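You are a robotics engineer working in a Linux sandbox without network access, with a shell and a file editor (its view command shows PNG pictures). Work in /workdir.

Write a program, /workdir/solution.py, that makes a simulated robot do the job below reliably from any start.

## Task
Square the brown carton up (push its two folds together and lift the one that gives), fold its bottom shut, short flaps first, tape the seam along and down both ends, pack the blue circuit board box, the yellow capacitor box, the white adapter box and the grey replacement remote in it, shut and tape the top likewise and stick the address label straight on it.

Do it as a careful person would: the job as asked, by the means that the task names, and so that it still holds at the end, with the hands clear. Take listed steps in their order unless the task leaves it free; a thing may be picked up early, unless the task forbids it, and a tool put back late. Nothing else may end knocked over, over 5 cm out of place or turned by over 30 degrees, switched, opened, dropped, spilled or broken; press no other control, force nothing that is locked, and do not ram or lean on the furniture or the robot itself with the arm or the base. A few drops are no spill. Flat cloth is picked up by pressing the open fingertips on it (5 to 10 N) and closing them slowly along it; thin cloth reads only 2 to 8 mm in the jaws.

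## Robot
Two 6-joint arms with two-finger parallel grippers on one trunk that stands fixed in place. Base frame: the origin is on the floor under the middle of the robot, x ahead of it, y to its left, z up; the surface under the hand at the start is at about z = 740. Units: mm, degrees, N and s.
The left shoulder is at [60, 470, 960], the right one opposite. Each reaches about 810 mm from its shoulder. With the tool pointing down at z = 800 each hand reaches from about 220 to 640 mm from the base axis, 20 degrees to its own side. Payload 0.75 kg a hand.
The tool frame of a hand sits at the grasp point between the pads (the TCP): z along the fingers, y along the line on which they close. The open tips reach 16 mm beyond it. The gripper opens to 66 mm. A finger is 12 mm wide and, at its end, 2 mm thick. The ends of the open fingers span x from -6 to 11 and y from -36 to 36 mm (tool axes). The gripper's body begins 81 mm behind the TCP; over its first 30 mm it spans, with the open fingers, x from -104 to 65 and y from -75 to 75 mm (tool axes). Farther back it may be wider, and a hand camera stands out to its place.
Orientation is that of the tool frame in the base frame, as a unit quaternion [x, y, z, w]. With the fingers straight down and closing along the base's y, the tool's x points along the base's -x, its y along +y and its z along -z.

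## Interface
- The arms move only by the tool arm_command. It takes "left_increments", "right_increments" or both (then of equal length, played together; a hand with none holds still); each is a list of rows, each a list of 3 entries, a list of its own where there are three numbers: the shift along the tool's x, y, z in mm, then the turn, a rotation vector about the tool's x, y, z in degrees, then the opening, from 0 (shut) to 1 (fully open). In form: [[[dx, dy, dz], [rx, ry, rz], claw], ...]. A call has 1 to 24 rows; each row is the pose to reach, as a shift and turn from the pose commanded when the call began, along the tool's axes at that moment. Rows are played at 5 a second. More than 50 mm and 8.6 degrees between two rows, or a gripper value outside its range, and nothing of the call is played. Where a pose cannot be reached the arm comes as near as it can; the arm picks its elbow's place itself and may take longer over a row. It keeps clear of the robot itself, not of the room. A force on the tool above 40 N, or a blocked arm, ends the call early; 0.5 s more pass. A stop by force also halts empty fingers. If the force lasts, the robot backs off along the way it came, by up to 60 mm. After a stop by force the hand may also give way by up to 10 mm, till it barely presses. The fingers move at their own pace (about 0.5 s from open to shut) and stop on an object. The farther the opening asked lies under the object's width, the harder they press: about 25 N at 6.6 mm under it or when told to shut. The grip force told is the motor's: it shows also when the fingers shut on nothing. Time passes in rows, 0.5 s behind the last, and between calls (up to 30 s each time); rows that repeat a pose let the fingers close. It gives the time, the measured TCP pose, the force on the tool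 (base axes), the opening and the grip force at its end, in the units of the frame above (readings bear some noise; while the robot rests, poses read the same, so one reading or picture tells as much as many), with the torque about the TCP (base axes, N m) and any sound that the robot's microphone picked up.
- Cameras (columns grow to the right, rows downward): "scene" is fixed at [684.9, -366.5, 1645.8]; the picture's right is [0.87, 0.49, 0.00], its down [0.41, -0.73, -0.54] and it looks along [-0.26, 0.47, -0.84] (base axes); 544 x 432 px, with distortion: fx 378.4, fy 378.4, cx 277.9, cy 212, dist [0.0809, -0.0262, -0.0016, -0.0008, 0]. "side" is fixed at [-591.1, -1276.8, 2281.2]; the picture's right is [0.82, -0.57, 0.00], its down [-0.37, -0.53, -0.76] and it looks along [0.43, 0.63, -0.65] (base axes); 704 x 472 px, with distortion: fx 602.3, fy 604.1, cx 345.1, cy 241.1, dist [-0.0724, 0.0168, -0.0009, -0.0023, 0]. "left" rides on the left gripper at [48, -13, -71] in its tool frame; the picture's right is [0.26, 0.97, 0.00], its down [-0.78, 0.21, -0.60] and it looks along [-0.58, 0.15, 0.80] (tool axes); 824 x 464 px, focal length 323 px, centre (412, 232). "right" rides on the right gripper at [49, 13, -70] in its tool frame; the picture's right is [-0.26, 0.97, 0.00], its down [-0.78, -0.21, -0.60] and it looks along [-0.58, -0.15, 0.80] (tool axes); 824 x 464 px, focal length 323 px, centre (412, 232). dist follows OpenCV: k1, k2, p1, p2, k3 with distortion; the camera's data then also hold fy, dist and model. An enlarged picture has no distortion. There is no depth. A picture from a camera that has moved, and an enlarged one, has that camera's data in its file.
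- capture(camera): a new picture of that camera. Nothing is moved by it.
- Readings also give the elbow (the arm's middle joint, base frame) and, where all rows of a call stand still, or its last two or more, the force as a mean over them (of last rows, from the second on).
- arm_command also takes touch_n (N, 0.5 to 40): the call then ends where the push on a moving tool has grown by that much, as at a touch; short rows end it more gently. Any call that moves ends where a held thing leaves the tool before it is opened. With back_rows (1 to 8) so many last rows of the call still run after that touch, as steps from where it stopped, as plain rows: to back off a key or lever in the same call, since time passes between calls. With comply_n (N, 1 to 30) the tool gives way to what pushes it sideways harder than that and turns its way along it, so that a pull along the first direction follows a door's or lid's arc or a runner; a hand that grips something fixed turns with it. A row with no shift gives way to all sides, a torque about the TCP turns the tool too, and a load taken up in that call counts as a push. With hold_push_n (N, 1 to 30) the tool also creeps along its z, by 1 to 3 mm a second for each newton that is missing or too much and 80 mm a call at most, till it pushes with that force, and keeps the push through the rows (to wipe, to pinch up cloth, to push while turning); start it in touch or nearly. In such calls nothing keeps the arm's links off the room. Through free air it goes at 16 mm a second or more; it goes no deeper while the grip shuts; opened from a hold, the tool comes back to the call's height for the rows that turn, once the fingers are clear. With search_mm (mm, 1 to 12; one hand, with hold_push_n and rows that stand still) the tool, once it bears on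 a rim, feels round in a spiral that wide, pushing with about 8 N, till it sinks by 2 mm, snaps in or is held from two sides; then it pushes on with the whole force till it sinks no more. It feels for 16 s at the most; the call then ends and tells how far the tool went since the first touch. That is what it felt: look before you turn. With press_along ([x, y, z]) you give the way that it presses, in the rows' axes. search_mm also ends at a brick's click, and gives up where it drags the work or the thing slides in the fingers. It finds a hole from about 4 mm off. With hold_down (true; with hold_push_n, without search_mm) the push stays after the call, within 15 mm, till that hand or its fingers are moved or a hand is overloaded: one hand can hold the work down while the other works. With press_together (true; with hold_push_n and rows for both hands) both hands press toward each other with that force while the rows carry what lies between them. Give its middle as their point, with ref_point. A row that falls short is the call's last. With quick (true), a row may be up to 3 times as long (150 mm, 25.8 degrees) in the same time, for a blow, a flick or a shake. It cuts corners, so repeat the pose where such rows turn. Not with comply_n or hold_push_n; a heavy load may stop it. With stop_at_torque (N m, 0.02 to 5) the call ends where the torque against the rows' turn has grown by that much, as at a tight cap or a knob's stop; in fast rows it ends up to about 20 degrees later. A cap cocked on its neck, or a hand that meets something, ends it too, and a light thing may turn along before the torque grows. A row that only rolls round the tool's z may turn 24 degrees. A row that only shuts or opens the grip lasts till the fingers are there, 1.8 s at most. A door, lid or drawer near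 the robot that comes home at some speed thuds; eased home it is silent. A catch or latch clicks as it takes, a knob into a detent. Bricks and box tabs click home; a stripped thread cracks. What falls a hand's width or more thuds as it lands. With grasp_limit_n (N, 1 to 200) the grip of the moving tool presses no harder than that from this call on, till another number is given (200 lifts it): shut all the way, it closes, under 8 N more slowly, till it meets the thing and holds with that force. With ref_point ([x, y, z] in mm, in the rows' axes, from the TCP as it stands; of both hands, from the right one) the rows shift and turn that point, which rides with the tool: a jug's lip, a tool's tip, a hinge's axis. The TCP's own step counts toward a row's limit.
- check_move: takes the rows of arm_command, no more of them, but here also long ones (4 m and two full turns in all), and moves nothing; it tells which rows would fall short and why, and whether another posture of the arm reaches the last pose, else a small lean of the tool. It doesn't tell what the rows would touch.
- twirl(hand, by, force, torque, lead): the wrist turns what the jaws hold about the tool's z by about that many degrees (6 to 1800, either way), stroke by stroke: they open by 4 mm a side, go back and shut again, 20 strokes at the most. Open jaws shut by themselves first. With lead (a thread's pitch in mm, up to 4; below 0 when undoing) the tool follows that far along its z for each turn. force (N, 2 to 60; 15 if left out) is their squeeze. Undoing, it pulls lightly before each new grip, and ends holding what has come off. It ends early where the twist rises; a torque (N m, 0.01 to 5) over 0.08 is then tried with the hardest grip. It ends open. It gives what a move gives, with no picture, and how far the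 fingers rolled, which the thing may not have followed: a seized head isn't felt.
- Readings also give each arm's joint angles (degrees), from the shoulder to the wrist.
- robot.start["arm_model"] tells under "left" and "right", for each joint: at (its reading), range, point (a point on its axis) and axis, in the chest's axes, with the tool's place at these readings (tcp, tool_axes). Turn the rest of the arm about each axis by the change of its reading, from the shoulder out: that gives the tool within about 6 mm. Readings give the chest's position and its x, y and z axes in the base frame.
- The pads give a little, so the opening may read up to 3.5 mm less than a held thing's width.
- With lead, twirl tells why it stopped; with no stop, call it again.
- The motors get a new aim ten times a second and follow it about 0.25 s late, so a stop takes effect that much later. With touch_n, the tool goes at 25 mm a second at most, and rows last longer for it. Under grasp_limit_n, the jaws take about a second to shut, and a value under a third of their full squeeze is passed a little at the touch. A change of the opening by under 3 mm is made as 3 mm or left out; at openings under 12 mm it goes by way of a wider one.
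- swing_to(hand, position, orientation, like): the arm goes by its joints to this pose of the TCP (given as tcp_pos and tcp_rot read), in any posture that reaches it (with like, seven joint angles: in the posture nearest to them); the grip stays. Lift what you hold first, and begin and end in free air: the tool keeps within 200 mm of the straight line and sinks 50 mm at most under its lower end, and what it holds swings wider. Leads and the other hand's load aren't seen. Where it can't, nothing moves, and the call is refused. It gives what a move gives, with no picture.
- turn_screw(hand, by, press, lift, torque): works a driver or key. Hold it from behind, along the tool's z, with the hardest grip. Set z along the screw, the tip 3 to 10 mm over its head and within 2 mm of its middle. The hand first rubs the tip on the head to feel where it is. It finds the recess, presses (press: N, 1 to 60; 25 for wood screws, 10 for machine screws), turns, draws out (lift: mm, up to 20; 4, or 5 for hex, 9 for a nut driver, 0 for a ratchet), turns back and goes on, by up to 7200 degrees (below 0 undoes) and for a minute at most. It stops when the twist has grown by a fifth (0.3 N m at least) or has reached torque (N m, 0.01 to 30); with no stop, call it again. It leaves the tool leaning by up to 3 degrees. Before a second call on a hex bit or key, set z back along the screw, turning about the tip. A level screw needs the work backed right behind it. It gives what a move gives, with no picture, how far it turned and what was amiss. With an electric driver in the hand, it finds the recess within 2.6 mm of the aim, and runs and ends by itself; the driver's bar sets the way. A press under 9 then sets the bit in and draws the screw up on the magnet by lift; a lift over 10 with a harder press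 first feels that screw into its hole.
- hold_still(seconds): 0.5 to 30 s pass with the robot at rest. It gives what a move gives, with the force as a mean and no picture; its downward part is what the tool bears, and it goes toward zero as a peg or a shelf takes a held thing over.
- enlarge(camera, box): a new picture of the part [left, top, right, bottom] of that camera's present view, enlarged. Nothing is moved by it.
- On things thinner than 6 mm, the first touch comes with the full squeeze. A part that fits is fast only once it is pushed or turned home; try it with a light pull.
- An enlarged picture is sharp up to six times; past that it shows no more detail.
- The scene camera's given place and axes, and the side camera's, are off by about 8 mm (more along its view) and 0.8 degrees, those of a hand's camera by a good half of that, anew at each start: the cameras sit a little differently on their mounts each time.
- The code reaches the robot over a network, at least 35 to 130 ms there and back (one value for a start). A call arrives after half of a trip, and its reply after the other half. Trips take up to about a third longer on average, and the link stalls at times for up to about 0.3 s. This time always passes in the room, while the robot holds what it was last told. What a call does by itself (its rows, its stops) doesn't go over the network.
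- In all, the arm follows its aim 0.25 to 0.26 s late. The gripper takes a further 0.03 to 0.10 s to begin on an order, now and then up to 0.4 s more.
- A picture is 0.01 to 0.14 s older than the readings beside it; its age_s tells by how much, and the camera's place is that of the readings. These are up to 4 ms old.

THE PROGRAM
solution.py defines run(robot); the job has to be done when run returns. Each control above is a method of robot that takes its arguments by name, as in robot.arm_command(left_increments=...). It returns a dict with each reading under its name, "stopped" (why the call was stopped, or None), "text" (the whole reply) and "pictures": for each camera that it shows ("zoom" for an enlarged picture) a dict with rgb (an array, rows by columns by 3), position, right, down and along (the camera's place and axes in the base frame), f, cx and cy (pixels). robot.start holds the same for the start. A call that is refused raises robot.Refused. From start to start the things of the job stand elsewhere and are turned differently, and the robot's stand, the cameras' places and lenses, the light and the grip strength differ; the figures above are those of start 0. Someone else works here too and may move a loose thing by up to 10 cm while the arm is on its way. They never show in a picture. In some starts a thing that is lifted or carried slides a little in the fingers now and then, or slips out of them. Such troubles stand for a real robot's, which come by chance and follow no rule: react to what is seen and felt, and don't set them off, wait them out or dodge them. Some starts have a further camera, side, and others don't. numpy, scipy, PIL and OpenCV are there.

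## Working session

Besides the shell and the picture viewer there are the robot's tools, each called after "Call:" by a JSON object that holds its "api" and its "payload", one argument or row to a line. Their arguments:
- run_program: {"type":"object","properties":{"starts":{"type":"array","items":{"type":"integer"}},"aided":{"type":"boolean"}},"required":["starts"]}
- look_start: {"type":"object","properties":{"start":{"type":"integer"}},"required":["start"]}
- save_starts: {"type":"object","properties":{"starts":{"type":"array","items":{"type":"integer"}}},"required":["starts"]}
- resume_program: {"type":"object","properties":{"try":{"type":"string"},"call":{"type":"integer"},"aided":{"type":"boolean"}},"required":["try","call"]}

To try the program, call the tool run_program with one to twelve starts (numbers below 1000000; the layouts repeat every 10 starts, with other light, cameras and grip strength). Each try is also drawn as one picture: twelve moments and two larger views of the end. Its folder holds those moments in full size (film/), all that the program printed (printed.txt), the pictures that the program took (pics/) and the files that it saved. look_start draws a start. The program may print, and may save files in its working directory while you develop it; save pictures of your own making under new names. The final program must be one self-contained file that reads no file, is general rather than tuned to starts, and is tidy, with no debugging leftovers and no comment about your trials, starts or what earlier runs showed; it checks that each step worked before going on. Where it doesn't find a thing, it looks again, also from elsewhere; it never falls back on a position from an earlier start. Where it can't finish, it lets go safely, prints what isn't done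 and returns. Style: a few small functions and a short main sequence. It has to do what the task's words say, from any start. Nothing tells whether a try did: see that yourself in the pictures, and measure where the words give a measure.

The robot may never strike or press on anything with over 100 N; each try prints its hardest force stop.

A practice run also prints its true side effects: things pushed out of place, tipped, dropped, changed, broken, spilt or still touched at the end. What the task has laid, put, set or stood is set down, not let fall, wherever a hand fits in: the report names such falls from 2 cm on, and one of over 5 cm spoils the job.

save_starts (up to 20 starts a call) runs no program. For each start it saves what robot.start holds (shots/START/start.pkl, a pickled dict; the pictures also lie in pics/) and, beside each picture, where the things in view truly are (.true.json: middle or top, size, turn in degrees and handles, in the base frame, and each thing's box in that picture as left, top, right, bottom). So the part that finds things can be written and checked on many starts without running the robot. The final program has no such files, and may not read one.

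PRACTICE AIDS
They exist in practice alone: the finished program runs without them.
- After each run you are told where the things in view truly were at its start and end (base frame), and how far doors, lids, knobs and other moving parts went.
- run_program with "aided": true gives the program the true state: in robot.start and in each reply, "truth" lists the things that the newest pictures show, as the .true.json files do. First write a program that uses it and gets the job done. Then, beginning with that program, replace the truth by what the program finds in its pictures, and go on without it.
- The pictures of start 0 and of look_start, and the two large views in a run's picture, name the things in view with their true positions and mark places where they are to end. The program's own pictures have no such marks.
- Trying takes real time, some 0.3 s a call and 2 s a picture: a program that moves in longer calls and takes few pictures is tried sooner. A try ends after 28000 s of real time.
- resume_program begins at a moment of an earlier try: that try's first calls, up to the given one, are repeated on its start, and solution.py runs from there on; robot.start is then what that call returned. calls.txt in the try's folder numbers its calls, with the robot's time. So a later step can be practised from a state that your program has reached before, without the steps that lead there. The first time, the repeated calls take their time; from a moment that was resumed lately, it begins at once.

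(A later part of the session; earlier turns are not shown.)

```bash
cd /workdir/dev; cat src/4_gun.py src/6_tape.py
```

```text
# ---------------------------------------------------------------- tape gun

GRIP = vec(-195, 33, -4), turn(Y * -46) @ turn(Z * 180) @ leaning(X, 0)    # the tool in the gun's axes
PARKING = vec(168, -176, 862), turn(Z * 21)                                # on the robot's stand
GUN_WEIGHT, ROCKING = 5, 0.007                                             # it rocks in the jaws by so many degrees per N mm


def gun_way(grip, p, G, push=None):
    return Way(p + G @ grip[0], G @ grip[1], None, push)


def see_gun(bot, middle, radius, angles=range(0, 360, 20)):
    """The pose of the gun where it lies, on the bench or on the stand; None if it is not seen about there."""
    def pose(v):
        return v[:3] - turn(Z * v[3]) @ GUN_MIDDLE, turn(Z * v[3])
    views = [view for name in ('scene', 'right') for view in [bot.look(name, middle, 190 + radius)] if view]
    steps = range(-radius, radius + 1, 30)
    guesses = [(x, y, GUN_MIDDLE[2] + (PARKING[0][2] if x < 190 else TABLE + 29), angle)
               for x, y in middle[:2] + lattice(steps, steps) for angle in angles]
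    v, quality = cover(views, lambda v: gun_shape(*pose(v)), guesses, (20, 20, 4, 10))
    seen('gun', v, quality, views, gun_shape(*pose(v)))
    return pose(v) if quality > 0.6 else None


def feel_gun(bot):
    """See how the gun sits in the jaws, for it creeps under its own weight."""
    def pose(v):
        G = R @ GRIP[1].T @ turn(v[3:])
        return p - G @ v[:3], G
    (p, R), (hold, held) = bot.pose('right'), bot.grip
    views = [bot.look('right', p, 300)]
    v, quality = cover(views, lambda v: gun_shape(*pose(v)), [(*hold, *rotvec(GRIP[1] @ held.T))], (6, 1, 4, 2, 7, 4))
    seen('held', v, quality, views, gun_shape(*pose(v)))
    if quality < 0.6 or bot.width('right') < 17:
        raise Trouble('the tape gun has left the hand')
    bot.grip = v[:3], turn([-v[3], -v[4], 0]) @ GRIP[1]
    bot.arm['right'].lever = -v[:3] @ bot.grip[1]


def seek_gun(bot):
    for spot in [vec(460, -150, 800), vec(400, -280, 800), vec(400, 50, 800), vec(100, -200, 890)]:
        found = see_gun(bot, spot, 150)
        if not found:
            bot.travel('right', watching(vec(spot[0] / 3 + 130, spot[1] - 150, 1060), spot))
            found = see_gun(bot, spot, 150)
        if found:
            return found
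    raise Trouble('the tape gun is nowhere to be seen')


def take_gun(bot):
    """Look again from just above the gun, then take it by the handle and lift it."""
    for _ in tries('the tape gun cannot be taken', 5):
        p, G = bot.gun or seek_gun(bot)
        bot.travel('right', lifted(gun_way(GRIP, p, G), 140)._replace(claw=1), 1000)
        bot.gun = see_gun(bot, p + G @ GUN_MIDDLE, 60, [azimuth(G[:, 0])])
        if not bot.gun or norm(bot.gun[0] - p) > 30:
            continue
        way = gun_way(GRIP, *bot.gun)
        bot.go('right', lifted(way, 45)._replace(claw=0.8))
        bot.settle('right')
        bot.go('right', way, step=12)
        if 17 < bot.grasp('right') < 27:
            break
        bot.go('right', Way(claw=0.8), Way(), lifted(way, 60))
    bot.grip, bot.arm['right'].weight = (GRIP[0], turn(Y * -8) @ GRIP[1]), GUN_WEIGHT
    bot.gun_home = bot.gun_home or (vec(*bot.gun[0][:2], TABLE + 29), bot.gun[1])
    bot.shift('right', Z * 30, step=8)
    probe('lift', 'gun')
    bot.shift('right', Z * 130, step=20)


def lay_gun(bot, p, G):
    """Set the gun down; its drooping nose lands first and turns it back in the jaws."""
    arm = bot.arm['right']
    bot.go('right', gun_way(GRIP, p + Z * 110, G), step=25)
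    feel_gun(bot)
    grip = bot.grip[0], GRIP[1]
    bot.go('right', gun_way(grip, p + Z * 70, G), step=15)
    bot.settle('right')
    arm.weight, arm.lever = 0, 0 * Z
    bot.go('right', gun_way(grip, p - Z * 2, G, -Z * 2), step=6)
    probe('laid', 'gun')
    bot.grasp('right', 0.8)
    bot.grip = None
    bot.shift('right', Z * 140, step=20)
    bot.gun = see_gun(bot, p + G @ GUN_MIDDLE, 30, [azimuth(G[:, 0])])
    rest(bot)
    if not bot.gun:
        raise Trouble('the tape gun does not lie where it was put')


def swing_gun(p, G):
    """Ways that take the gun from over where it lies to where it hangs ready, its weight always on one side."""
    start, ready, angle = gun_way(GRIP, p + Z * 140, G).p, vec(330, -330, 1080), azimuth(G[:, 0])
    return [Way(start + (ready - start) * k + Z * 50 * sin(180 * k),
                turn(Z * (angle - (115 + angle) * k)) @ turn(Y * 46 * min(1, 2 * k)) @ GRIP[1]) for k in np.linspace(0, 1, 11)]


def clear_gun_away(bot):
    """The gun lies where the carton is to be worked on, so it waits on the robot's stand."""
    take_gun(bot)
    lay_gun(bot, *PARKING)


def fetch_gun(bot):
    take_gun(bot)
    bot.go('right', *swing_gun(*bot.gun))
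    feel_gun(bot)


def park_gun(bot):
    """Swing the gun back from where it hangs ready, or from wherever on that way it is, and lay it on the stand."""
    ways = swing_gun(*PARKING)
    nearest = np.argmin([norm(rotvec(way.R.T @ bot.arm['right'].R)) for way in ways])
    bot.go('right', *ways[nearest::-1])
    lay_gun(bot, *PARKING)


def return_gun(bot):
    put_box(bot, LABEL_PLACE, SHUT)
    take_gun(bot)
    lay_gun(bot, *bot.gun_home)


# ---------------------------------------------------------------- taping

def roller(bot, box, x, z, lean, forth=0, down=0, aside=0):
    """The way that has the gun's roller at a place by the seam, pushing there."""
    G, push = box.axes @ np.column_stack([-Z, X, -Y]) @ turn(Z * lean), box.axes @ (forth, 0, -down)
    moment = np.cross(bot.grip[0], push @ G) - np.cross((85, 17, 0), GUN_WEIGHT * Z @ G)
    rocked = turn(-Z * np.clip(0.5 + ROCKING * moment[2], -7, 7)) @ bot.grip[1]
    return gun_way((bot.grip[0], rocked), box.at(x, aside, z + 6), G, push)


def lay_tape(bot, box):
    """Roll the tape up the far end, along the seam and down the near end, and cut it."""
    def roll(*stations):
        bot.go('right', *[roller(bot, box, *station) for station in stations], step=4, swing=2.5)

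    bot.go('right', roller(bot, box, 140, 40, 14, aside=-80), roller(bot, box, 145, -20, 14), step=20)
    feel_gun(bot)
    bot.go('right', roller(bot, box, 140, -52, 12), step=10)
    bot.settle('right')
    probe('near')
    roll((124, -52, 12), (124, -52, 12, -6), (124, -25, 13, -6, -3), (124, -2, 22, -6, -3))
    probe('far')
    roll((121, 15, 25, -3, -3), (110, 17, 28, -1), (108, 12, 28, 0, 10), (42, 12, 28, -1, 11))
    probe('along')
    feel_gun(bot)
    bot.shift('left', Z * 30, Z * 70 + box.y * 120)
    roll((-25, 12, 35, -1, 11))
    bot.go('left', box.poke(30, 78, 38, -65, 45), box.poke(30, 48, 23, -65, 45))
    bot.go('left', box.poke(30, 48, 8, -65, 45, push=-Z * 15), step=5)
    roll((-102, 12, 50, -1, 9), (-108, 15, 53, -1, 2), (-135, 14, 55))
    feel_gun(bot)
    roll((-135, -16, 55))
    bot.settle('right')
    probe('edge')
    roll((-123, -17, 55))
    probe('touch')
    roll((-123, -18, 55, 6))
    probe('press')
    roll((-123, -46, 55, 6))
    probe('down')
    roll((-130, -48, 40, 3), (-134, -50, 16, 3))
    probe('cut')
    roll((-148, -45, 14))
    bot.go('right', roller(bot, box, -200, -10, 35, aside=-170))
    bot.shift('left', Z * 50)


def shows_tape(view, box, start, direction, length):
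    """Whether the face of the carton is redder in its middle than at both sides, nearly all along a stretch."""
    red = view.sample(view.colours(), grid(start - box.y * 60, box.y, direction * 2, 121, length // 2))[..., 1]
    note('tape', np.percentile(red[:, 48:73].mean(1) - np.c_[red[:, :18], red[:, -18:]].mean(1), (0, 15, 50, 100)) * 100)
    seen('tape', (0,), 0, [view], {0: [grid(start - box.y * 60, box.y * 120, direction * length, 2, 2).reshape(-1, 3)]})
    return np.mean(red[:, 48:73].mean(1) - np.c_[red[:, :18], red[:, -18:]].mean(1) > 0.025) > 0.85


def is_taped(bot):
    """Look at the seam from above, and at each end from beside it."""
    box = see_box(bot, SHUT)
    found = [shows_tape(bot.look('scene', box.at(0, 0, 0), 140), box, box.at(-100, 0, 4), box.x, 200)]
    for side, end in zip(SHOULDER, (-1, 1)):
        wall = box.at(112 * end, 0, -14)
        bot.travel(side, watching(box.at(180 * end, -90 * end, 45), wall))
        found.append(shows_tape(bot.look(side, wall, 90), box, wall, -Z, 32))
    rest(bot)
    return all(found)


def shut_and_tape(bot):
    """The left fingers hold both long flaps down, astride the seam, while the right hand works the gun."""
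    box = fold_flaps(bot)
    bot.travel('left', box.poke(-75, 0, 100, 0, 40, 0.7), box.rim + 115)
    bot.settle('left')
    bot.go('left', box.poke(-75, 0, 60, 0, 40, 0.7), box.poke(-75, 0, 13, 0, 40, 0.7, -Z * 20), step=6)
    probe('straddle')
    fetch_gun(bot)
    lay_tape(bot, box)
    park_gun(bot)
    if not is_taped(bot):
        raise Trouble('the tape is not seen all along the seam and down both ends')
```

```bash
cd /workdir/dev; cat src/5_carton.py
```

```text
# ---------------------------------------------------------------- squaring the carton

OPEN, SHUT, SPLAYED = (0,) * 4, (90,) * 4, (-30, -30, -45, -45)
FLAT_PLACE, SQUARE_PLACE = vec(440, 125), vec(440, 35)
WORK_PLACE, PACK_PLACE, LABEL_PLACE = vec(402, -62, -25), vec(388, 26, -20), vec(450, 125, 0)    # x, y and heading
ON_LEGS, UPRIGHT = TABLE + 177, TABLE + 102                                                      # heights of the rim


def see_lying(bot, shear, doubt, height_doubt=1):
    """The middle of the wall that the carton lies on, the direction of its left fold, its opening and its seen height."""
    def shape(v):
        C = turn(Z * (v[3] - 180)) @ turn(X * 90)
        return carton_shape(v[:3] + C @ heading(v[4]) * 75 + Z * 2.5, C, v[4], OPEN, OPEN)
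    for _ in tries('the carton is not seen lying on the table', 2):
        views = views_of(bot, vec(440, 80, 790), 280)
        guesses = lattice(range(320, 561, 40), range(-40, 321, 40), [TABLE], (70, 90, 110), [shear])
        v, quality = cover(views, shape, guesses, (20, 20, height_doubt, 8, doubt))
        seen('lying', v, quality, views, shape(v))
        if quality > 0.6:
            return vec(v[0], v[1], TABLE), heading(v[3]), v[4], v[2]
        rest(bot)


def level_bench(bot):
    """The flat carton, with nothing of its colour beside it, tells the height of the bench."""
    bot.level(see_lying(bot, 2, 0.5, 4)[3] - TABLE)


def lay_out_flat(bot):
    """Slide the flat carton under the left fingertips to where both its folds are free."""
    for _ in tries('the flat carton does not slide', 4):
        c, u = see_lying(bot, 2, 0.5)[:2]
        if norm(c[:2] - FLAT_PLACE) < 22:
            return c, u
        first, last = (tips(vec(*point, TABLE + 12), leaning(-u, 10), 1, -Z * 9) for point in (c[:2], FLAT_PLACE))
        bot.travel('left', lifted(first, 20))
        bot.settle('left')
        bot.go('left', first, step=6)
        bot.go('left', last, step=15)
        bot.go('left', lifted(last, 5), lifted(last, 60))
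        rest(bot)


def edges(point, toward, lean, push=None):
    """Open fingertips whose heels are level with a point and whose leading edges are over it."""
    R = leaning(toward, lean)
    return tips(point + Z * 12 * sin(lean) + R[:, 0] * 6, R, 0.8, push)


def fold_stop(c, u, shear, force=0, down=0):
    """The left fingertips on the table with their edges in the left fold, leaning as far as the wall needs."""
    return edges(c + u * 107 + Z * 4 * (down == 0), -u, max(17, shear - 43), -u * force - Z * down)


def open_carton(bot):
    """Push the two folds together and lift the right one, which gives."""
    def lifter(shear, force, down=0):
        below = np.interp(shear, (20, 60), (0, 9))
        fold = c - u * (107 + 150 * cos(shear)) + Z * (150 * sin(shear) - 5 - below)
        return edges(fold, u, lean, u * force - Z * down)

    def raising(*angles):
        forces = np.interp(angles, (7, 10, 20, 45), (14 + k, 19 + k, 14 + k, 8))
        bot.both(*[(fold_stop(c, u, a, force, 4 + k), lifter(a, force)) for a, force in zip(angles, forces)], step=6)

    for k in tries('the flat carton does not open', 6):
        if see_lying(bot, 15, 20)[2] > 15:
            return
        (c, u), lean = lay_out_flat(bot), (32, 6)[k % 2]
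        right, c = lifter(2, 0, 3), c + u * 11
        left, right = fold_stop(c, u, 2, 0, 6), right._replace(p=right.p - u * 12)
        bot.travel('left', lifted(left, 20))
        bot.travel('right', lifted(right, 20))
        bot.settle('left', 'right')
        bot.both((left, right), (left, lifter(2, 1, 3)), (fold_stop(c, u, 2, 13 + k, 5 + k), lifter(2, 13 + k, 2)), step=4)
        probe('push')
        raising(7, 8, 10, 10, 20, 30, 42)
        probe('lift')
        gives = norm(np.subtract(*[p + R @ (-6, 0, TIP) for p, R in map(bot.pose, SHOULDER)])) < 358
        if gives:
            raising(*range(48, 85, 6))
            probe('up')
        bot.go('right', *[lifted(lifter(a, 0), 0) for a in (range(80, 29, -10) if gives else (20, 4))], step=15)
        left, right = bot.arm['left'].p, bot.arm['right'].p
        bot.both((Way(left + u * 10 + Z * 15), Way(right - u * 30 + Z * 10)), (Way(left + u * 20 + Z * 150), Way(right - u * 70 + Z * 120)))
        rest(bot)


def fork(c, u, shear, force=0, down=0, bite=20, back=0):
    """The open right jaws astride the raised fold, one fingertip on the wall below it; at a bite of 36 the other is on top."""
    z, up, wall = u * cos(55) - Z * sin(55), u * sin(55) + Z * cos(55), Z * sin(shear) - u * cos(shear)
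    fold, slope = c - u * 112 + Z * 2 + wall * 150, max(shear, 55)
    lower = fold + (u * cos(slope) - Z * sin(slope)) * bite / sin(max(shear, 90))
    push = (u * sin(shear) + Z * cos(shear)) * force - wall * down
    return tips(lower + up * JAWS / 2 - z * back, frame(z, np.cross(up, z)), 1, push)


def square_carton(bot):
    """The walls spring back, so they are held well past square until they stay square."""
    for _ in tries('the carton does not stay square', 5):
        c, u, shear, _ = see_lying(bot, 60, 25)
        if shear > 86:
            return c, u, shear
        left, right = fold_stop(c + u * 14, u, shear), fork(c - u * 15, u, shear)
        bot.travel('right', fork(c - u * 15, u, shear, back=70))
        bot.travel('left', lifted(left, 25))
        bot.settle('left', 'right')
        bot.both((left, right), (fold_stop(c, u, shear), fork(c, u, shear)), step=8)
        c, u = vec(*SQUARE_PLACE, TABLE), Y
        bot.both((fold_stop(c, u, shear + 5, 3), fork(c, u, shear + 5, 3)), step=12, swing=3)
        bot.both(*[(fold_stop(c, u, a, force), fork(c, u, a, force, force * 0.8))
                   for a in np.linspace(shear + 5, 88, 14) for force in [min(10, (a - shear) / 3)]])
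        probe('88')
        bot.go('right', fork(c, u, 88, 10, 18, 36), step=5)
        probe('90')
        bot.shift('left', u * 20 + Z * 8, u * 120 + Z * 150)
        bot.go('right', *[fork(c, u, a, 9, np.interp(a, (100, 135), (18, 10)), 36) for a in range(93, 136, 3)])
        probe('135')
        bot.wait(75)
        bot.go('right', *[fork(c, u, a, bite=36) for a in range(130, 79, -5)], fork(c, u, 80, back=60))
        rest(bot)


class Box:
    """The standing carton: x runs to its far end, y to its left side, and heights count from the rim."""

    def __init__(self, place, rim, flaps=None, quality=None):
        self.place, self.rim, self.flaps, self.quality = place, rim, flaps, quality
        self.axes = turn(Z * place[2])
        self.x, self.y = self.axes.T[:2]

    def at(self, x, y, z):
        return vec(*self.place[:2], self.rim) + self.axes @ (x, y, z)

    def poke(self, x, y, z, toward, lean, claw=0, push=None):
        return tips(self.at(x, y, z), leaning(heading(self.place[2] + toward), lean), claw, push)

    def flap(self, k, angle, radius, off, aside=0):
        """A point off the outer face of a flap, and the direction from there into the flap."""
        out = (X, -X, Y, -Y)[k]
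        along, face = Z * cos(angle) - out * sin(angle), out * cos(angle) + Z * sin(angle)
        point = (out * 110 if k < 2 else out * 75 + Z * 4) + along * radius + face * off + np.cross(Z, out) * aside
        return point, -self.axes @ face


def fit_box(bot, *flaps):
    """The standing carton about where it was left, given one or more guesses at the angles of its upper flaps."""
    def shape(v):
        return carton_shape(vec(v[0], v[1], bot.rim - HEIGHT / 2), turn(Z * v[2]), v[3], v[4:], OPEN if bot.rim == ON_LEGS else SHUT)
    views = views_of(bot, vec(*bot.place[:2], bot.rim - 30), 240)
    v, quality = cover(views, shape, [(*bot.place, 90, *angles) for angles in flaps], (30, 30, 10, 3, 15, 15, 15, 15))
    seen('box', v, quality, views, shape(v))
    return Box(v[:3], bot.rim, v[4:], quality)


def see_box(bot, *flaps):
    for _ in tries('the carton is not seen standing', 2):
        rest(bot)
        box = fit_box(bot, *flaps)
        if box.quality > 0.6:
            bot.place = box.place
            return box


def tip_up(bot):
    """Pinch the upper bottom flap and tip the carton onto its top flaps; it sags, so the hand turns on past upright."""
    def holding(share, angle, height, back=0):
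        place = start + (WORK_PLACE + (*heading(WORK_PLACE[2] + 90)[:2] * 76, 0) - start) * share
        C = turn(Z * place[2]) @ turn(X * (90 - angle))
        return Way(vec(*place[:2], TABLE + height) + C @ ((-55, 0, 48) - pinch[:, 2] * back), C @ pinch)

    pinch = frame(X * sin(35) - Z * cos(35), -X)
    for _ in tries('the carton cannot be pinched'):
        c, u, shear = square_carton(bot)
        start = vec(*(c - u * 152 * cos(shear) + np.cross(Z, u) * 50)[:2], azimuth(-u))
        bot.travel('left', holding(0, 0, 173, 80)._replace(claw=1))
        bot.settle('left')
        bot.go('left', holding(0, 0, 153, 60), holding(0, 0, 153), Way(claw=0), Way(), Way(), Way(), step=15)
        probe('pinch')
        if bot.width('left') > 0.8:
            break
        bot.go('left', Way(claw=1), Way(), holding(0, 0, 173, 80))
    bot.go('left', *[holding(angle / 120, angle, min(153 + angle * 2, 243)) for angle in range(10, 121, 10)], step=20, swing=4)
    probe('hang')
    bot.go('left', holding(1, 120, 186), holding(1, 90, 184), step=10, swing=3)
    probe('level')
    bot.go('left', holding(1, 90, 176), Way(claw=0.8), Way(), Way(), step=4)
    bot.go('left', holding(1, 90, 200, 80))
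    rest(bot)


def stand_up(bot):
    for _ in tries('the carton does not stand', 4):
        box = fit_box(bot, OPEN)
        if box.quality > 0.8 and max(abs(box.flaps)) < 45:
            return
        tip_up(bot)


# ---------------------------------------------------------------- flaps

def splay(bot, box, flaps, hands, to):
    """Bend two facing flaps outward, out of the hands' way; hands are each one's lean, its heading and its roll."""
    def at(angle, force=0, height=0):
        ways = []
        for k, (lean, toward, roll) in zip(flaps, hands):
            point, inward = box.flap(k, -angle, 52, np.interp(angle, (0, 60), (-16, -5)))
            R = box.axes @ frame(leaning(heading(toward), lean)[:, 2], heading(roll))
            ways.append(tips(box.at(*point) + Z * height, R, 0, -inward * force))
        return ways
    start = min(-8, -max(box.flaps[list(flaps)]))
    for side, way in zip(SHOULDER, at(start, 0, 36)):
        bot.travel(side, way, box.rim + 125)
    bot.settle('left', 'right')
    bot.both(*[at(angle, np.interp(angle, (0, 50), (0, 6))) for angle in np.linspace(start, to, 11)], step=12)
    probe('splay')
    bot.both(at(to * 0.7, 0, 5), at(to * 0.45, 0, 15), at(to * 0.45, 0, 90))


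def open_top(bot):
    for _ in tries('the top flaps do not stay open', 6):
        box = put_box(bot, PACK_PLACE, OPEN, (0, 0, -40, -40), SPLAYED)
        if max(box.flaps[2:]) > -25:
            splay(bot, box, (2, 3), ((38, -35, -110), (15, 90, 120)), 100)
        elif max(box.flaps[:2]) > -12:
            splay(bot, box, (1, 0), ((15, -55, 180), (33, 65, -135)), 70)
        else:
            return


def fold_ends(bot, box):
    """Press both short flaps in past square, as far as there is room, and keep them there until they take a set."""
    def at(angle, off=6, height=0, force=0):
        (near, inward), (far, inward2) = (box.flap(k, angle, 49, off, aside) for k, aside in ((1, 27), (0, 36)))
        lean = np.interp(angle - height, (20, 85), (38, 20))
        return box.poke(*near + Z * height, -55, 23, push=inward * force), box.poke(*far + Z * height, 100, lean, push=inward2 * force)
    start, to = min(*box.flaps[:2], 0) - 5, 145 if bot.rim == ON_LEGS else 120
    for side, way in zip(SHOULDER, at(start, 32, 40)):
        bot.travel(side, way, box.rim + 105)
    bot.settle('left', 'right')
    bot.both(at(start, 32), *[at(angle, force=np.interp(angle - start, (20, 70), (0, 7))) for angle in np.linspace(start, to, 16)], step=12)
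    probe('ends')
    if all(bot.pose(side)[0][2] < way.p[2] for side, way in zip(SHOULDER, at(102))):
        bot.wait(90)
    bot.both(at(100, 11), at(70, 16), at(45, 21), at(45, 21, 55))


def fold_sides(bot, box, wedged):
    """Press both long flaps shut until they take a set; the hands come in past their edges.

    Where the short flaps still stand too high, the right jaws wedge them down until the left flap is over them.
    """
    def wedge(z, claw, push=None):
        return box.poke(0, -0.3 * z, z, 90, 25, claw, push)

    def at(k, angle, off=6, radius=48, force=0, down=0):
        point, inward = box.flap(k, angle, radius, off)
        lean = 58 if wedged and k == 2 else 48
        return box.poke(*point, -65 if k == 2 else 125, lean, push=inward * force - Z * down)

    def sweep(k, angles, down):
        return [at(k, angle, force=np.interp(angle - starts[k], (10, 70), (0, 9)), down=np.interp(angle, (20, 60), (0, down)))
                for angle in angles]

    starts = box.flaps - 8
    beside, behind = ([at(k, starts[k], 28, radius) for k in (2, 3)] for radius in (92, 48))
    bot.travel('left', beside[0], box.rim + 105)
    bot.travel('right', wedge(60, 0.6) if wedged else beside[1], box.rim + 105)
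    bot.settle('left', 'right')
    if wedged:
        bot.both((behind[0], wedge(12, 0.6)), (Way(), Way(claw=1)), (Way(), Way()), step=10)
        bot.go('right', wedge(-22, 1, -Z * 6), step=4)
        probe('wedge')
        bot.both(*[(way, Way(push=-way.push * (1, 1, 0) - Z * 6)) for way in sweep(2, np.linspace(starts[2], 68, 14), 5)], step=10)
        probe('l68')
        bot.go('right', wedge(-22, 0.3), Way(), wedge(90, 0.3), step=15)
        bot.go('left', *sweep(2, np.linspace(68, 90, 5), 5), step=10)
        bot.go('right', Way(bot.arm['right'].p - box.y * 140 + Z * 30, claw=0), beside[1], behind[1])
        probe('behind')
        bot.go('right', *sweep(3, np.linspace(starts[3], 90, 14), 3), step=10)
    else:
        turns = np.linspace(0, 90 - min(starts[2:]), 14)
        bot.both(behind, *zip(*[sweep(k, np.minimum(starts[k] + turns, 90), 3) for k in (2, 3)]), step=10)
    probe('both')
    if all(bot.pose(side)[0][2] < at(k, 70).p[2] for side, k in zip(SHOULDER, (2, 3))):
        bot.wait(30)
    bot.both((at(2, 60, 16), at(3, 60, 16)), [lifted(at(k, 30, 40), 70) for k in (2, 3)])


def fold_flaps(bot):
    """Fold the short flaps and then the long ones until all are seen to stay down; returns the carton."""
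    end, _, side, _ = OPEN if bot.rim == ON_LEGS else SPLAYED
    states = lattice((end, 80), (side, 50), (side, 50))[:, [0, 0, 1, 2]]
    for k in tries('the flaps do not stay folded', 6):
        box = put_box(bot, WORK_PLACE, SHUT, *states)
        ends, sides = np.split(box.flaps > 28, 2)
        if sides.all():
            return box
        if sides.any() or (k > 0 and ends.all()):
            fold_sides(bot, box, not sides.any() and (k > 1 or bot.rim == UPRIGHT))
        else:
            fold_ends(bot, box)


# ---------------------------------------------------------------- carrying

def clamp(box, z, roll, pitch, gap=0, force=0):
    """Both hands' open fingertips on the long walls, rolled about the line between them."""
    return [tips(box.at(0, side * (78 + gap), z), box.axes @ turn(Y * (roll + 20 * (side < 0))) @ frame(-side * Y, Z)
                 @ turn(-Y * pitch * np.sign(cos(roll))), 1, -side * box.y * force) for side in (1, -1)]


def close_in(bot, box, z, roll):
    for side, way in zip(SHOULDER, clamp(box, z + 40, roll, 15, 70)):
        bot.travel(side, way)
    bot.both(clamp(box, z, roll, 15, 50), clamp(box, z, roll, 15, 12))
    bot.settle('left', 'right')
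    bot.both(clamp(box, z, roll, 15, 0, 12), step=4)


def draw_back(bot, box):
    bot.both(clamp(box, -42, -180, 15, 15), step=5)
    bot.both(clamp(box, -22, -180, 15, 80))


def turn_over(bot):
    if bot.rim == UPRIGHT:
        return
    box = put_box(bot, WORK_PLACE, SHUT)
    close_in(bot, box, -61, 0)
    bot.both(clamp(box, 4, 0, 15, 0, 12), step=10)
    bot.both(*[clamp(Box(box.place + (PACK_PLACE - box.place) * k, box.rim), 4, -180 * k, 15 * abs(1 - 2 * k), 0, 12)
               for k in np.linspace(0, 1, 13)])
    probe('over')
    box, bot.place, bot.rim = Box(PACK_PLACE, UPRIGHT), PACK_PLACE, UPRIGHT
    bot.both(clamp(box, -20, -180, 15, 0, 12), step=15)
    bot.both(clamp(box, -42, -180, 15, 0, 12), step=4)
    draw_back(bot, box)


def put_box(bot, place, *flaps):
    """The carton as it is seen to stand, after carrying it to its place if it was off."""
    for _ in tries('the carton cannot be carried to its place', 4):
        box = see_box(bot, *flaps)
        if norm(box.place[:2] - place[:2]) < 18 and abs(box.place[2] - place[2]) < 6:
            return box
        close_in(bot, box, -42, -180)
        goal, z, bot.place = Box(place, bot.rim), -32 if bot.rim == ON_LEGS else -42, place
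        bot.both(*[clamp(*at, -180, 15, 0, 12) for at in ((box, z), (goal, z), (goal, -42))], step=8, swing=3)
        draw_back(bot, goal)
```

```bash
cd /workdir/dev; cat src/7_pack.py src/8_main.py; cat mk2.py x2.py dry2.py fakes.py ed.py t4.py
```

```text
# ---------------------------------------------------------------- packing

BENCH = {'left': [(450, 470), (560, 470), (340, 470), (450, 300), (450, 130)],
         'right': [(470, -290), (560, -290), (360, -290), (450, -150)]}
WALL = 615
FINGERS = lattice((-12, 0, 14), (-58, 58), [-40])    # their outer faces, where they pass the feeder's top
BODY = vec((-104, 0, -97), (65, 0, -76), (0, -75, -90), (0, 75, -90))


def see_thing(bot, thing, p, radius):
    """Look for a thing about a place; the label's print is not to be taken for that of a box."""
    view, label = bot.look(thing.side, p, 80 + radius), None
    if thing in (BLUE_BOX, YELLOW_BOX, WHITE_BOX) or len(thing.marks) == 1:
        label = bot.feeder[0] + lattice((-62, 62), (-43, 43), [0]) @ bot.feeder[1].T
    return find(view, thing, p, radius, label) if view else (p, 0, 0)


def sightings(bot, *things):
    """Look over the bench from one place after another, and yield what seems to lie where, and how it is turned."""
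    side = things[0].side
    for kinds, spot in itertools.product((things[:1], things), BENCH[side]):
        bot.travel(side, watching(vec(spot[0] - 130, spot[1] * 0.9, 1030), vec(*spot, things[0].top)))
        for thing in kinds:
            p, angle, likeness = see_thing(bot, thing, vec(*spot, thing.top), 200)
            if likeness > 0.4:
                yield thing, p, angle
    raise Missing(f'the {things[0].name} is nowhere to be had')


def tumbled(thing):
    """A thing as it may lie after a fall: on its back or on its side, with no print on top."""
    length, width, colour = thing.marks[0][2:]
    return thing._replace(marks=thing.marks[:1]), thing._replace(top=TABLE + width, marks=[(0, 0, length, thing.top - TABLE, colour)])


def see_feeder(bot):
    for _, p, _ in sightings(bot, LABEL):
        bot.travel('left', watching(p + (-130, -20, 170), p), 960)
        p, angle, likeness = see_thing(bot, LABEL, p, 60)
        if likeness > 0.6:
            bot.feeder = vec(*p[:2], (2 * p[2] + LABEL.top) / 3), frame(Z, heading(angle) * np.sign(cos(angle)))
            return bot.feeder


def bite(thing):
    return min(15, thing.top - TABLE - 6)


def clearance(bot, way):
    """How far the open fingers stay from the label and its feeder, and the hand's body from the wall at the bench's end."""
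    fingers, body = (way.p + part @ way.R.T for part in (FINGERS, BODY))
    spots = (fingers - bot.feeder[0]) @ bot.feeder[1][:, :2]
    gaps = [(abs(spots - middle) - half).max(1).min() for middle, half in (((0, 0), (57, 38)), ((26, 0), (59, 60)))]
    return min(*gaps, WALL - body[:, 1].max())


def grasping(bot, thing, p, angle):
    """The jaws across a thing, leaning no more than it takes to keep clear; the hand's bulk is away from the wall."""
    along = heading(angle) * -np.sign(cos(angle + 60 * (thing.side == 'left')))
    ways = [tips(vec(p[0], p[1], thing.top - bite(thing)), frame(-Z, along) @ turn(X * lean), 1) for lean in (0, -6, 6, -12, 12, -18, 18)]
    return max(ways, key=lambda way: min(clearance(bot, way), 6))


def holds(bot, thing):
    return abs(bot.width(thing.side) - thing.marks[0][3] + 1) < 5


def pick(bot, wanted):
    """Come down on a thing in stages, looking anew at each, and lift it; returns it as it lay."""
    side = wanted.side
    for thing, p, angle in sightings(bot, wanted, *tumbled(wanted)):
        for height in (150, 70, 70, 70):
            way = backed(grasping(bot, thing, p, angle), height)
            bot.travel(side, Way(way.p + way.R[:, 0] * (20 + height / 8), way.R, 1), 850)
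            before, (p, angle, likeness) = p, see_thing(bot, thing, vec(*p[:2], thing.top), 110)
            if likeness < 0.5:
                break
            if height < 100 and norm(p[:2] - before[:2]) < 12:
                way = grasping(bot, thing, p, angle)
                bot.travel(side, backed(way, 70), 0)
                bot.settle(side)
                bot.go(side, way, step=10)
                bot.grasp(side)
                probe('grasp', thing.name[:4])
                taken = holds(bot, thing)
                bot.arm[side].source = way if taken else None
                bot.grasp(side, 0 if taken else 1)
                bot.go(side, backed(way, 80)._replace(claw=None), step=12)
                if taken:
                    return thing
                break


def lower(bot, side, way, above):
    """Lower what is held until it stands or is at the way; tells how far above the way it has stopped."""
    for height in (*range(above, 0, -15), -2):
        bot.go(side, lifted(way, height)._replace(claw=0), step=5)
        if bot.pose(side)[0][2] > way.p[2] + height + 7:
            break
    probe('down', 'box', 'remote')
    return bot.pose(side)[0][2] - way.p[2]


def let_go(bot, side):
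    arm = bot.arm[side]
    bot.grasp(side, min(1, (bot.width(side) + 8) / JAWS))
    arm.source = None
    bot.shift(side, -arm.R[:, 2] * 20, -arm.R[:, 2] * 20 + Z * 50, step=12)


def lies_in(bot, box, thing):
    """Look into the carton for a thing, either way up, on the bottom or on what is packed already."""
    bot.travel(thing.side, watching(box.at(-50, 0, 170), box.at(0, 0, -60)))
    return any(see_thing(bot, kind, vec(*box.place[:2], kind.top + floor), 80)[2] > 0.55
               for kind in (thing, *tumbled(thing)) for floor in (8, 38))


def pack(bot, thing, x, floor, lean):
    """Set a thing down in the carton, crosswise from the left hand or lengthwise from the right.

    The hand leans by the given turn, so that its outer finger clears the wall.
    """
    box = put_box(bot, PACK_PLACE, SPLAYED)
    try:
        thing = pick(bot, thing)
    except Missing:
        if lies_in(bot, box, thing):
            return
        raise
    side, tilt = thing.side, norm(lean)
    R = box.axes @ turn(lean) @ frame(-Z, Y if side == 'left' else -X)
    hand, axes = bot.pose(side)
    p, _, likeness = see_thing(bot, thing, hand + axes[:, 2] * (TIP - bite(thing)), 25)
    slid = np.clip((p - hand) @ axes[:, 0], -20, 20) * (likeness > 0.55)
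    height = floor + (thing.top - TABLE - bite(thing)) * cos(tilt) + thing.marks[0][3] / 2 * sin(tilt)
    way = tips(box.at(x, -10 * (side == 'right'), height + TABLE - UPRIGHT) - R[:, 0] * slid, R)
    bot.travel(side, lifted(way, 116 - floor), 960)
    bot.settle(side)
    if not holds(bot, thing):
        raise Trouble(f'the {thing.name} has left the hand')
    if lower(bot, side, way, 105 - floor) > 38:
        raise Trouble(f'the {thing.name} has caught on its way into the carton')
    let_go(bot, side)
    rest(bot)


# ---------------------------------------------------------------- label

STUCK_LABEL = LABEL._replace(top=UPRIGHT + 6, marks=[(0, 0, 120, 82, (0, 0.3, 0.4))] + LABEL.marks)
LABEL_ASIDE = -32


def pinching(point, toward, pitch, claw=None):
    return tips(point, frame(toward * cos(pitch) - Z * sin(pitch), np.cross(Z, toward)), claw)


def take_label(bot):
    """Pinch the end that stands out from the feeder and draw the label off; tells how far the hand is turned against it.

    The hand never points straight away from its shoulder, for there its wrist cannot follow.
    """
    p, axes = see_feeder(bot)
    along, end = axes[:, 0], p - axes[:, 0] * 57
    off = azimuth(along) - azimuth(end - SHOULDER['left'])
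    askew = np.copysign(max(0, 12 - abs(off)), off)
    toward = heading(azimuth(along) + askew)
    bot.travel('left', pinching(end - along * 25 + Z * 5, toward, 12, 0.5), 880)
    bot.settle('left')
    bot.go('left', pinching(end + along * 17, toward, 12), step=6)
    bot.grasp('left')
    probe('pinch', 'label')
    bot.go('left', pinching(end + along * 10 + Z * 6, toward, 12), pinching(end - along * 20 + Z * 15, toward, 12), step=3)
    bot.go('left', pinching(end - along * 100 + Z * 50, toward, 12), pinching(end - along * 100 + Z * 150, toward, 15), step=10)
    probe('off', 'label')
    return askew


def stick_label(bot):
    """Lay the label lengthwise on one flap, hold it down with the right hand while the left lets go, and press it on."""
    for _ in tries('the label does not get onto the carton'):
        box = put_box(bot, LABEL_PLACE, SHUT)
        toward = heading(box.place[2] + take_label(bot))
        ways = [pinching(box.at(-38, LABEL_ASIDE, 6 + z), toward, pitch) for z, pitch in ((110, 20), (50, 17), (30, 20), (15, 25), (6, 30))]
        bot.travel('left', ways[0], 960)
        bot.settle('left')
        bot.go('left', *ways[1:], step=6)
        probe('laid', 'label')
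        bot.travel('right', box.poke(15, LABEL_ASIDE, 45, 70, 55), 960)
        bot.settle('right')
        bot.go('right', box.poke(15, LABEL_ASIDE, 8, 70, 55, push=-Z * 9), step=5)
        bot.grasp('left', 0.2)
        bot.shift('left', Z * 3 - box.x * 35, step=4)
        probe('out', 'label')
        bot.shift('left', Z * 80 - box.x * 40)
        bot.shift('right', Z * 40)
        rest(bot, 'right')
        bot.travel('left', box.poke(48, LABEL_ASIDE, 40, 0, 25, 0.7), 930)
        bot.settle('left')
        for x in range(48, -49, -24):
            above = box.poke(x, LABEL_ASIDE, 20, 0, 25, 0.7)
            bot.go('left', above, box.poke(x, LABEL_ASIDE, 8, 0, 25, 0.7, -Z * 10), Way(), Way(), above, step=8)
        bot.travel('left', watching(box.at(-110, 40, 190), box.at(0, LABEL_ASIDE, 0)))
        p, angle, likeness = see_thing(bot, STUCK_LABEL, box.at(0, LABEL_ASIDE, 6), 60)
        rest(bot)
        if likeness > 0.5:
            if abs(sin(angle - box.place[2])) > sin(8):
                raise Trouble('the label sits askew')
            return


# ---------------------------------------------------------------- the job

STEPS = [
    ('calibrate arms and cameras', calibrate),
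    ('clear the tape gun away', clear_gun_away),
    ('measure the height of the bench', level_bench),
    ('open the carton', open_carton),
    ('square the carton', square_carton),
    ('stand it bottom up', stand_up),
    ('shut and tape the bottom', shut_and_tape),
    ('turn the carton over', turn_over),
    ('spread the top flaps', open_top),
    ('find the label feeder', see_feeder),
    ('pack the blue box', pack, BLUE_BOX, 0, 8, 0 * Y),
    ('pack the yellow box', pack, YELLOW_BOX, 69, 8, -20 * Y),
    ('pack the white box', pack, WHITE_BOX, -69, 8, 20 * Y),
    ('pack the remote', pack, REMOTE, 0, 41, 8 * X),
    ('shut and tape the top', shut_and_tape),
    ('put the tape gun back', return_gun),
    ('stick the label on', stick_label)]


def withdraw(bot):
    """After a mishap, put back what is still held and get both hands clear."""
    for side, arm in reversed(bot.arm.items()):
        arm.restart(bot.angles(side), arm.sent)
        held = bot.width(side) > 12
        if side == 'right' and bot.grip and held:
            bot.shift(side, Z * 80, step=15)
            park_gun(bot)
        elif arm.source and held:
            bot.travel(side, backed(arm.source, 80)._replace(claw=0))
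            lower(bot, side, arm.source, 30)
            let_go(bot, side)
        else:
            if side == 'right' and bot.grip:
                bot.gun = bot.grip = None
            arm.source, arm.weight, arm.lever = None, 0, 0 * Z
            bot.grasp(side, max(arm.claw, 0.3))
            bot.shift(side, Z * 10 - arm.R[:, 2] * 30, step=10)
    rest(bot)


def recover(bot):
    """Withdraw; if that fails again and again, leave the way out to the robot."""
    for _ in range(3):
        with contextlib.suppress(Trouble, bot.robot.Refused):
            return withdraw(bot)
    for side, way in RESTING.items():
        with contextlib.suppress(Trouble, bot.robot.Refused):
            bot.swing(side, bot.arm[side].joints(way.p, way.R))


def attempt(bot, step, *details):
    """Do a step, starting it afresh after each mishap; tells whether it is done."""
    for _ in range(4):
        try:
            step(bot, *details)
            return True
        except (Trouble, bot.robot.Refused) as trouble:
            print(f'{step.__name__}: {trouble}')
            recover(bot)
    return False


def run(robot):
    bot = Bot(robot)
    for n, (_, *step) in enumerate(STEPS):
        if not attempt(bot, *step):
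            print('Not done:', ', '.join(words for words, *_ in STEPS[n:]))
            return
    print('The carton is packed, taped and labelled.')
#!/usr/bin/env python3
"""mk2.py exp.py [run_dir_prefix:stage ...]: src/*.py + dbg.py + exp.py -> solution.py (with the states to resume from)"""
import sys, pickle, glob, py_compile, os
os.chdir('/workdir/dev')
src = ''.join(open(f).read() for f in sorted(glob.glob('src/*.py'))) + open('dbg.py').read() + open(sys.argv[1]).read() + open('fakes.py').read()
R = {}
for a in sys.argv[2:]:
    pre, stage = a.split(':')
    for d in sorted(glob.glob(f'/workdir/runs/{pre}*')):
        for k, n, state in pickle.load(open(d + '/marks.pkl', 'rb')):
            if k == int(stage):
                st = pickle.loads(state)[2]; R[round(st['reply']['time_s'], 1)] = state; print('resume', os.path.basename(d), 'call', n, 'stage', k)
src = src.replace('RESUME = None', 'RESUME = ' + repr(R))
open('../solution.py', 'w').write(src); py_compile.compile('../solution.py', doraise=True)
STAGES = [s[1:] for s in STEPS]
HEAR = False
#!/usr/bin/env python3
"""dry2.py: check reach etc. of ../solution.py on an ideal fake robot; vision is replaced by exp's FAKE hooks"""
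import sys, os, pickle, json, glob, io, contextlib
os.makedirs('/tmp/dry', exist_ok=True); os.chdir('/tmp/dry')
S = {}; exec(open('/workdir/solution.py').read(), S); globals().update({k: v for k, v in S.items() if k[0] != '_'})
n = sys.argv[1] if len(sys.argv) > 1 else '3'
class Fake:
    Refused = KeyError
    def __init__(s):
        s.start = pickle.load(open(f'/workdir/shots/{n}/start.pkl', 'rb')); T = {}
        for f in glob.glob(f'/workdir/shots/{n}/pics/*.true.json'):
            for t in json.load(open(f))['things']: T[t['name']] = t
        s.start['truth'] = list(T.values()); s.r = dict(s.start); s.k = 0; s.seen = set()
    def out(s, arms=()):
        for a in arms: s.r[a.side + '_joint angles'] = np.insert(a.q, 2, 0); s.r[a.side + '_width'] = S.get('FAKE_WIDTH', {}).get(a.side, 0) if a.claw == 0 else a.claw * 66
        s.r['stopped'] = None; s.r['text'] = ''; s.r['pictures'] = {**s.start['pictures'], 'zoom': s.start['pictures']['scene']}; return dict(s.r)
    def arm_command(s, **kw): s.k += 1; s.r['time_s'] += len(list(kw.values())[0]) * .2 + .6; return s.out(S['BOT'].arm.values())
    def capture(s, **kw): return s.out()
    enlarge = hold_still = swing_to = capture
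order = Arm.order; worst = {}
def checked(self, p, R, claw, push, share):
    q = self.joints(p, R); w = p - R[:, 2] * 200 - SHOULDER[self.side]; d = norm(w); m = min((q - LOWEST)[[0, 1, 2, 3, 5]].min(), (HIGHEST - q).min())
    low = min((p + R @ vec(x, y, z))[2] for x, y, z in ((-104, 0, -97), (65, 0, -76), (0, 75, -90), (0, -75, -90)))
    bad = max(d - 578, (14 - q[4]), 4 - m, np.abs(q - self.q).max() - 30, 735 - low)
    if bad > 0:
        st = [f for f in traceback.extract_stack() if f.filename == '<string>' and f.name not in ('move', 'plan', 'press', 'go', 'both', 'shift', 'travel', '<listcomp>', 'run', 'order', 'trace_move', 'roll')]; key = (self.side, *[f'{f.name}:{f.lineno}' for f in st[-2:]])
        if bad > worst.get(key, (0,))[0]: worst[key] = (bad, f'p={p.round()} reach {d:.0f} low {low:.0f} q={q.round()}')
    return order(self, p, R, claw, push, share)
Arm.order = checked; S['DRY'] = True
if 'fake' in S: S['fake']()
buf = io.StringIO()
with contextlib.redirect_stdout(buf): f = Fake(); S['run'](f)
for k, v in worst.items(): print(*k, v[1])
L = buf.getvalue(); i = max(L.find('TROUBLE'), L.find('Traceback'), L.find('File "')); print(L[i:][:900] if i >= 0 else '', 'dry done', f.k, 'calls', round(f.r['time_s']), 's')
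FAKE_WIDTH = {'left': 3, 'right': 22}
def fake():
    G = globals(); lying = [(452, 243, 97, 2), (452, 243, 97, 2), (452, 243, 97, 2), (440, 130, 75, 2), (440, 130, 75, 33), (440, 130, 108, 33), (440, 35, 90, 90)]; fits = [0.5]; splays = [(0, 0, 0, 0), (80, 80, 0, 0), (80, 80, 0, 0), (80, 80, 50, 0), (80, 80, 50, 50), (0, 0, 0, 0), (0, 0, -40, -40), SPLAYED, (-35, -35, -48, -48), (80, 80, -48, -48), (80, 80, 50, -48), (80, 80, -48, 50), (80, 80, 50, 50)]
    def calibrate(bot): rest(bot)
    def see_lying(bot, *a, **k): v = lying.pop(0) if len(lying) > 1 else lying[0]; return vec(v[0], v[1], TABLE), heading(v[2]), v[3], TABLE
    def see_gun(bot, middle, *s):
        t = TAP.truth['red tape gun']; R = turn(Z * t['yaw'])
        return PARKING if middle[0] < 190 else (vec(t['centre']) - R @ (GUN_MIDDLE * (1, 1, 0)), R)
    def feel_gun(bot): bot.grip = GRIP[0], turn(Y * -17) @ GRIP[1]; bot.arm['right'].lever = -GRIP[0] @ bot.grip[1]
    def fit_box(bot, flaps, *more): return Box(bot.place, bot.rim, vec(splays.pop(0) if more else flaps), fits.pop() if fits else .95)
    def find(view, thing, around, radius, ignore=None):
        t = [t for n, t in TAP.truth.items() if thing.name.split()[0] in n and 'feeder' not in n][0]; FAKE_WIDTH[thing.side] = thing.marks[0][3]
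        if radius < 30 or thing is STUCK_LABEL: return around, 0, .9
        return vec(*t['centre'][:2], thing.top), t['yaw'] + 90 * (thing is LABEL), .9
    def take(bot, f=take_gun): FAKE_WIDTH['right'] = 22; f(bot)
    def shows_tape(view, *a): assert view; return True
    G.update(find=find, take_gun=take, shows_tape=shows_tape)
    G.update(see_lying=see_lying, see_gun=see_gun, feel_gun=feel_gun, fit_box=fit_box); STAGES[0] = (calibrate,)
    if 'fake2' in G: fake2()
def edit(p, *pairs):
    p = '/workdir/dev/' + p; s = open(p).read()
    for a, b in pairs:
        assert s.count(a) == 1, (p, a, s.count(a))
        s = s.replace(a, b)
    open(p, 'w').write(s)
def between(p, a, b, new):
    p = '/workdir/dev/' + p; s = open(p).read(); i = s.index(a); j = s.index(b, i) if b else len(s)
    open(p, 'w').write(s[:i] + new + s[j:])
exec(open('/workdir/dev/off2.py').read())
import json
def grip(lean): return vec(-195, 33, -4), turn(Y * -lean) @ turn(Z * 180) @ leaning(X, 0)
def margin(way):
    q = inverse('right', way.p, way.R); w = norm(way.p - way.R[:, 2] * HAND - SHOULDER['right'])
    return min((q - LOWEST).min(), (HIGHEST - q).min(), (590 - w) / 3), q
for c in ((461, -199), (500, -140), (400, -100), (560, -220), (420, -300), (560, -50), (380, 20), (26, -182), (0, -130), (60, -230)):
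    z = 769 if c[0] > 200 else 862; out = []
    for yaw in range(-120, 181, 15):
        G = turn(Z * yaw); p = vec(*c, z) - G @ (GUN_MIDDLE * (1, 1, 0))
        ok = [l for l in (46, 30, 15, 0, -15) if min(margin(lifted(gun_way(grip(l), p, G), h))[0] for h in (0, 140)) > 0]
        out.append(str(ok[0]) if ok else '.')
    print(c, ' '.join(f'{o:>3}' for o in out))
print('          ', ' '.join(f'{y:>3}' for y in range(-120, 181, 15)))
G = turn(Z * 31); print(margin(gun_way(grip(46), vec(461, -199, 769) - G @ (GUN_MIDDLE * (1, 1, 0)), G)))
for l in (46, 30, 15, 0, -15): print(l, [margin(lifted(gun_way(grip(l), *PARKING), h)) for h in (0, 140)])
class B: pass
for n in range(10):
    T = {}
    for f in glob.glob(f'/workdir/shots/{n}/pics/*.true.json'):
        for t in json.load(open(f))['things']: T[t['name']] = t
    b = B(); t = T['address label']; b.feeder = vec(t['centre']), frame(Z, heading(t['yaw'] + 90) * np.sign(cos(t['yaw'] + 90)))
    print(n, [round(clearance(b, grasping(b, th, vec(t['centre']), t['yaw']))) for th in (BLUE_BOX, YELLOW_BOX, WHITE_BOX) for k, t in T.items() if k.startswith(th.name.split()[0])], T.get('label feeder', {}).get('size'))
```

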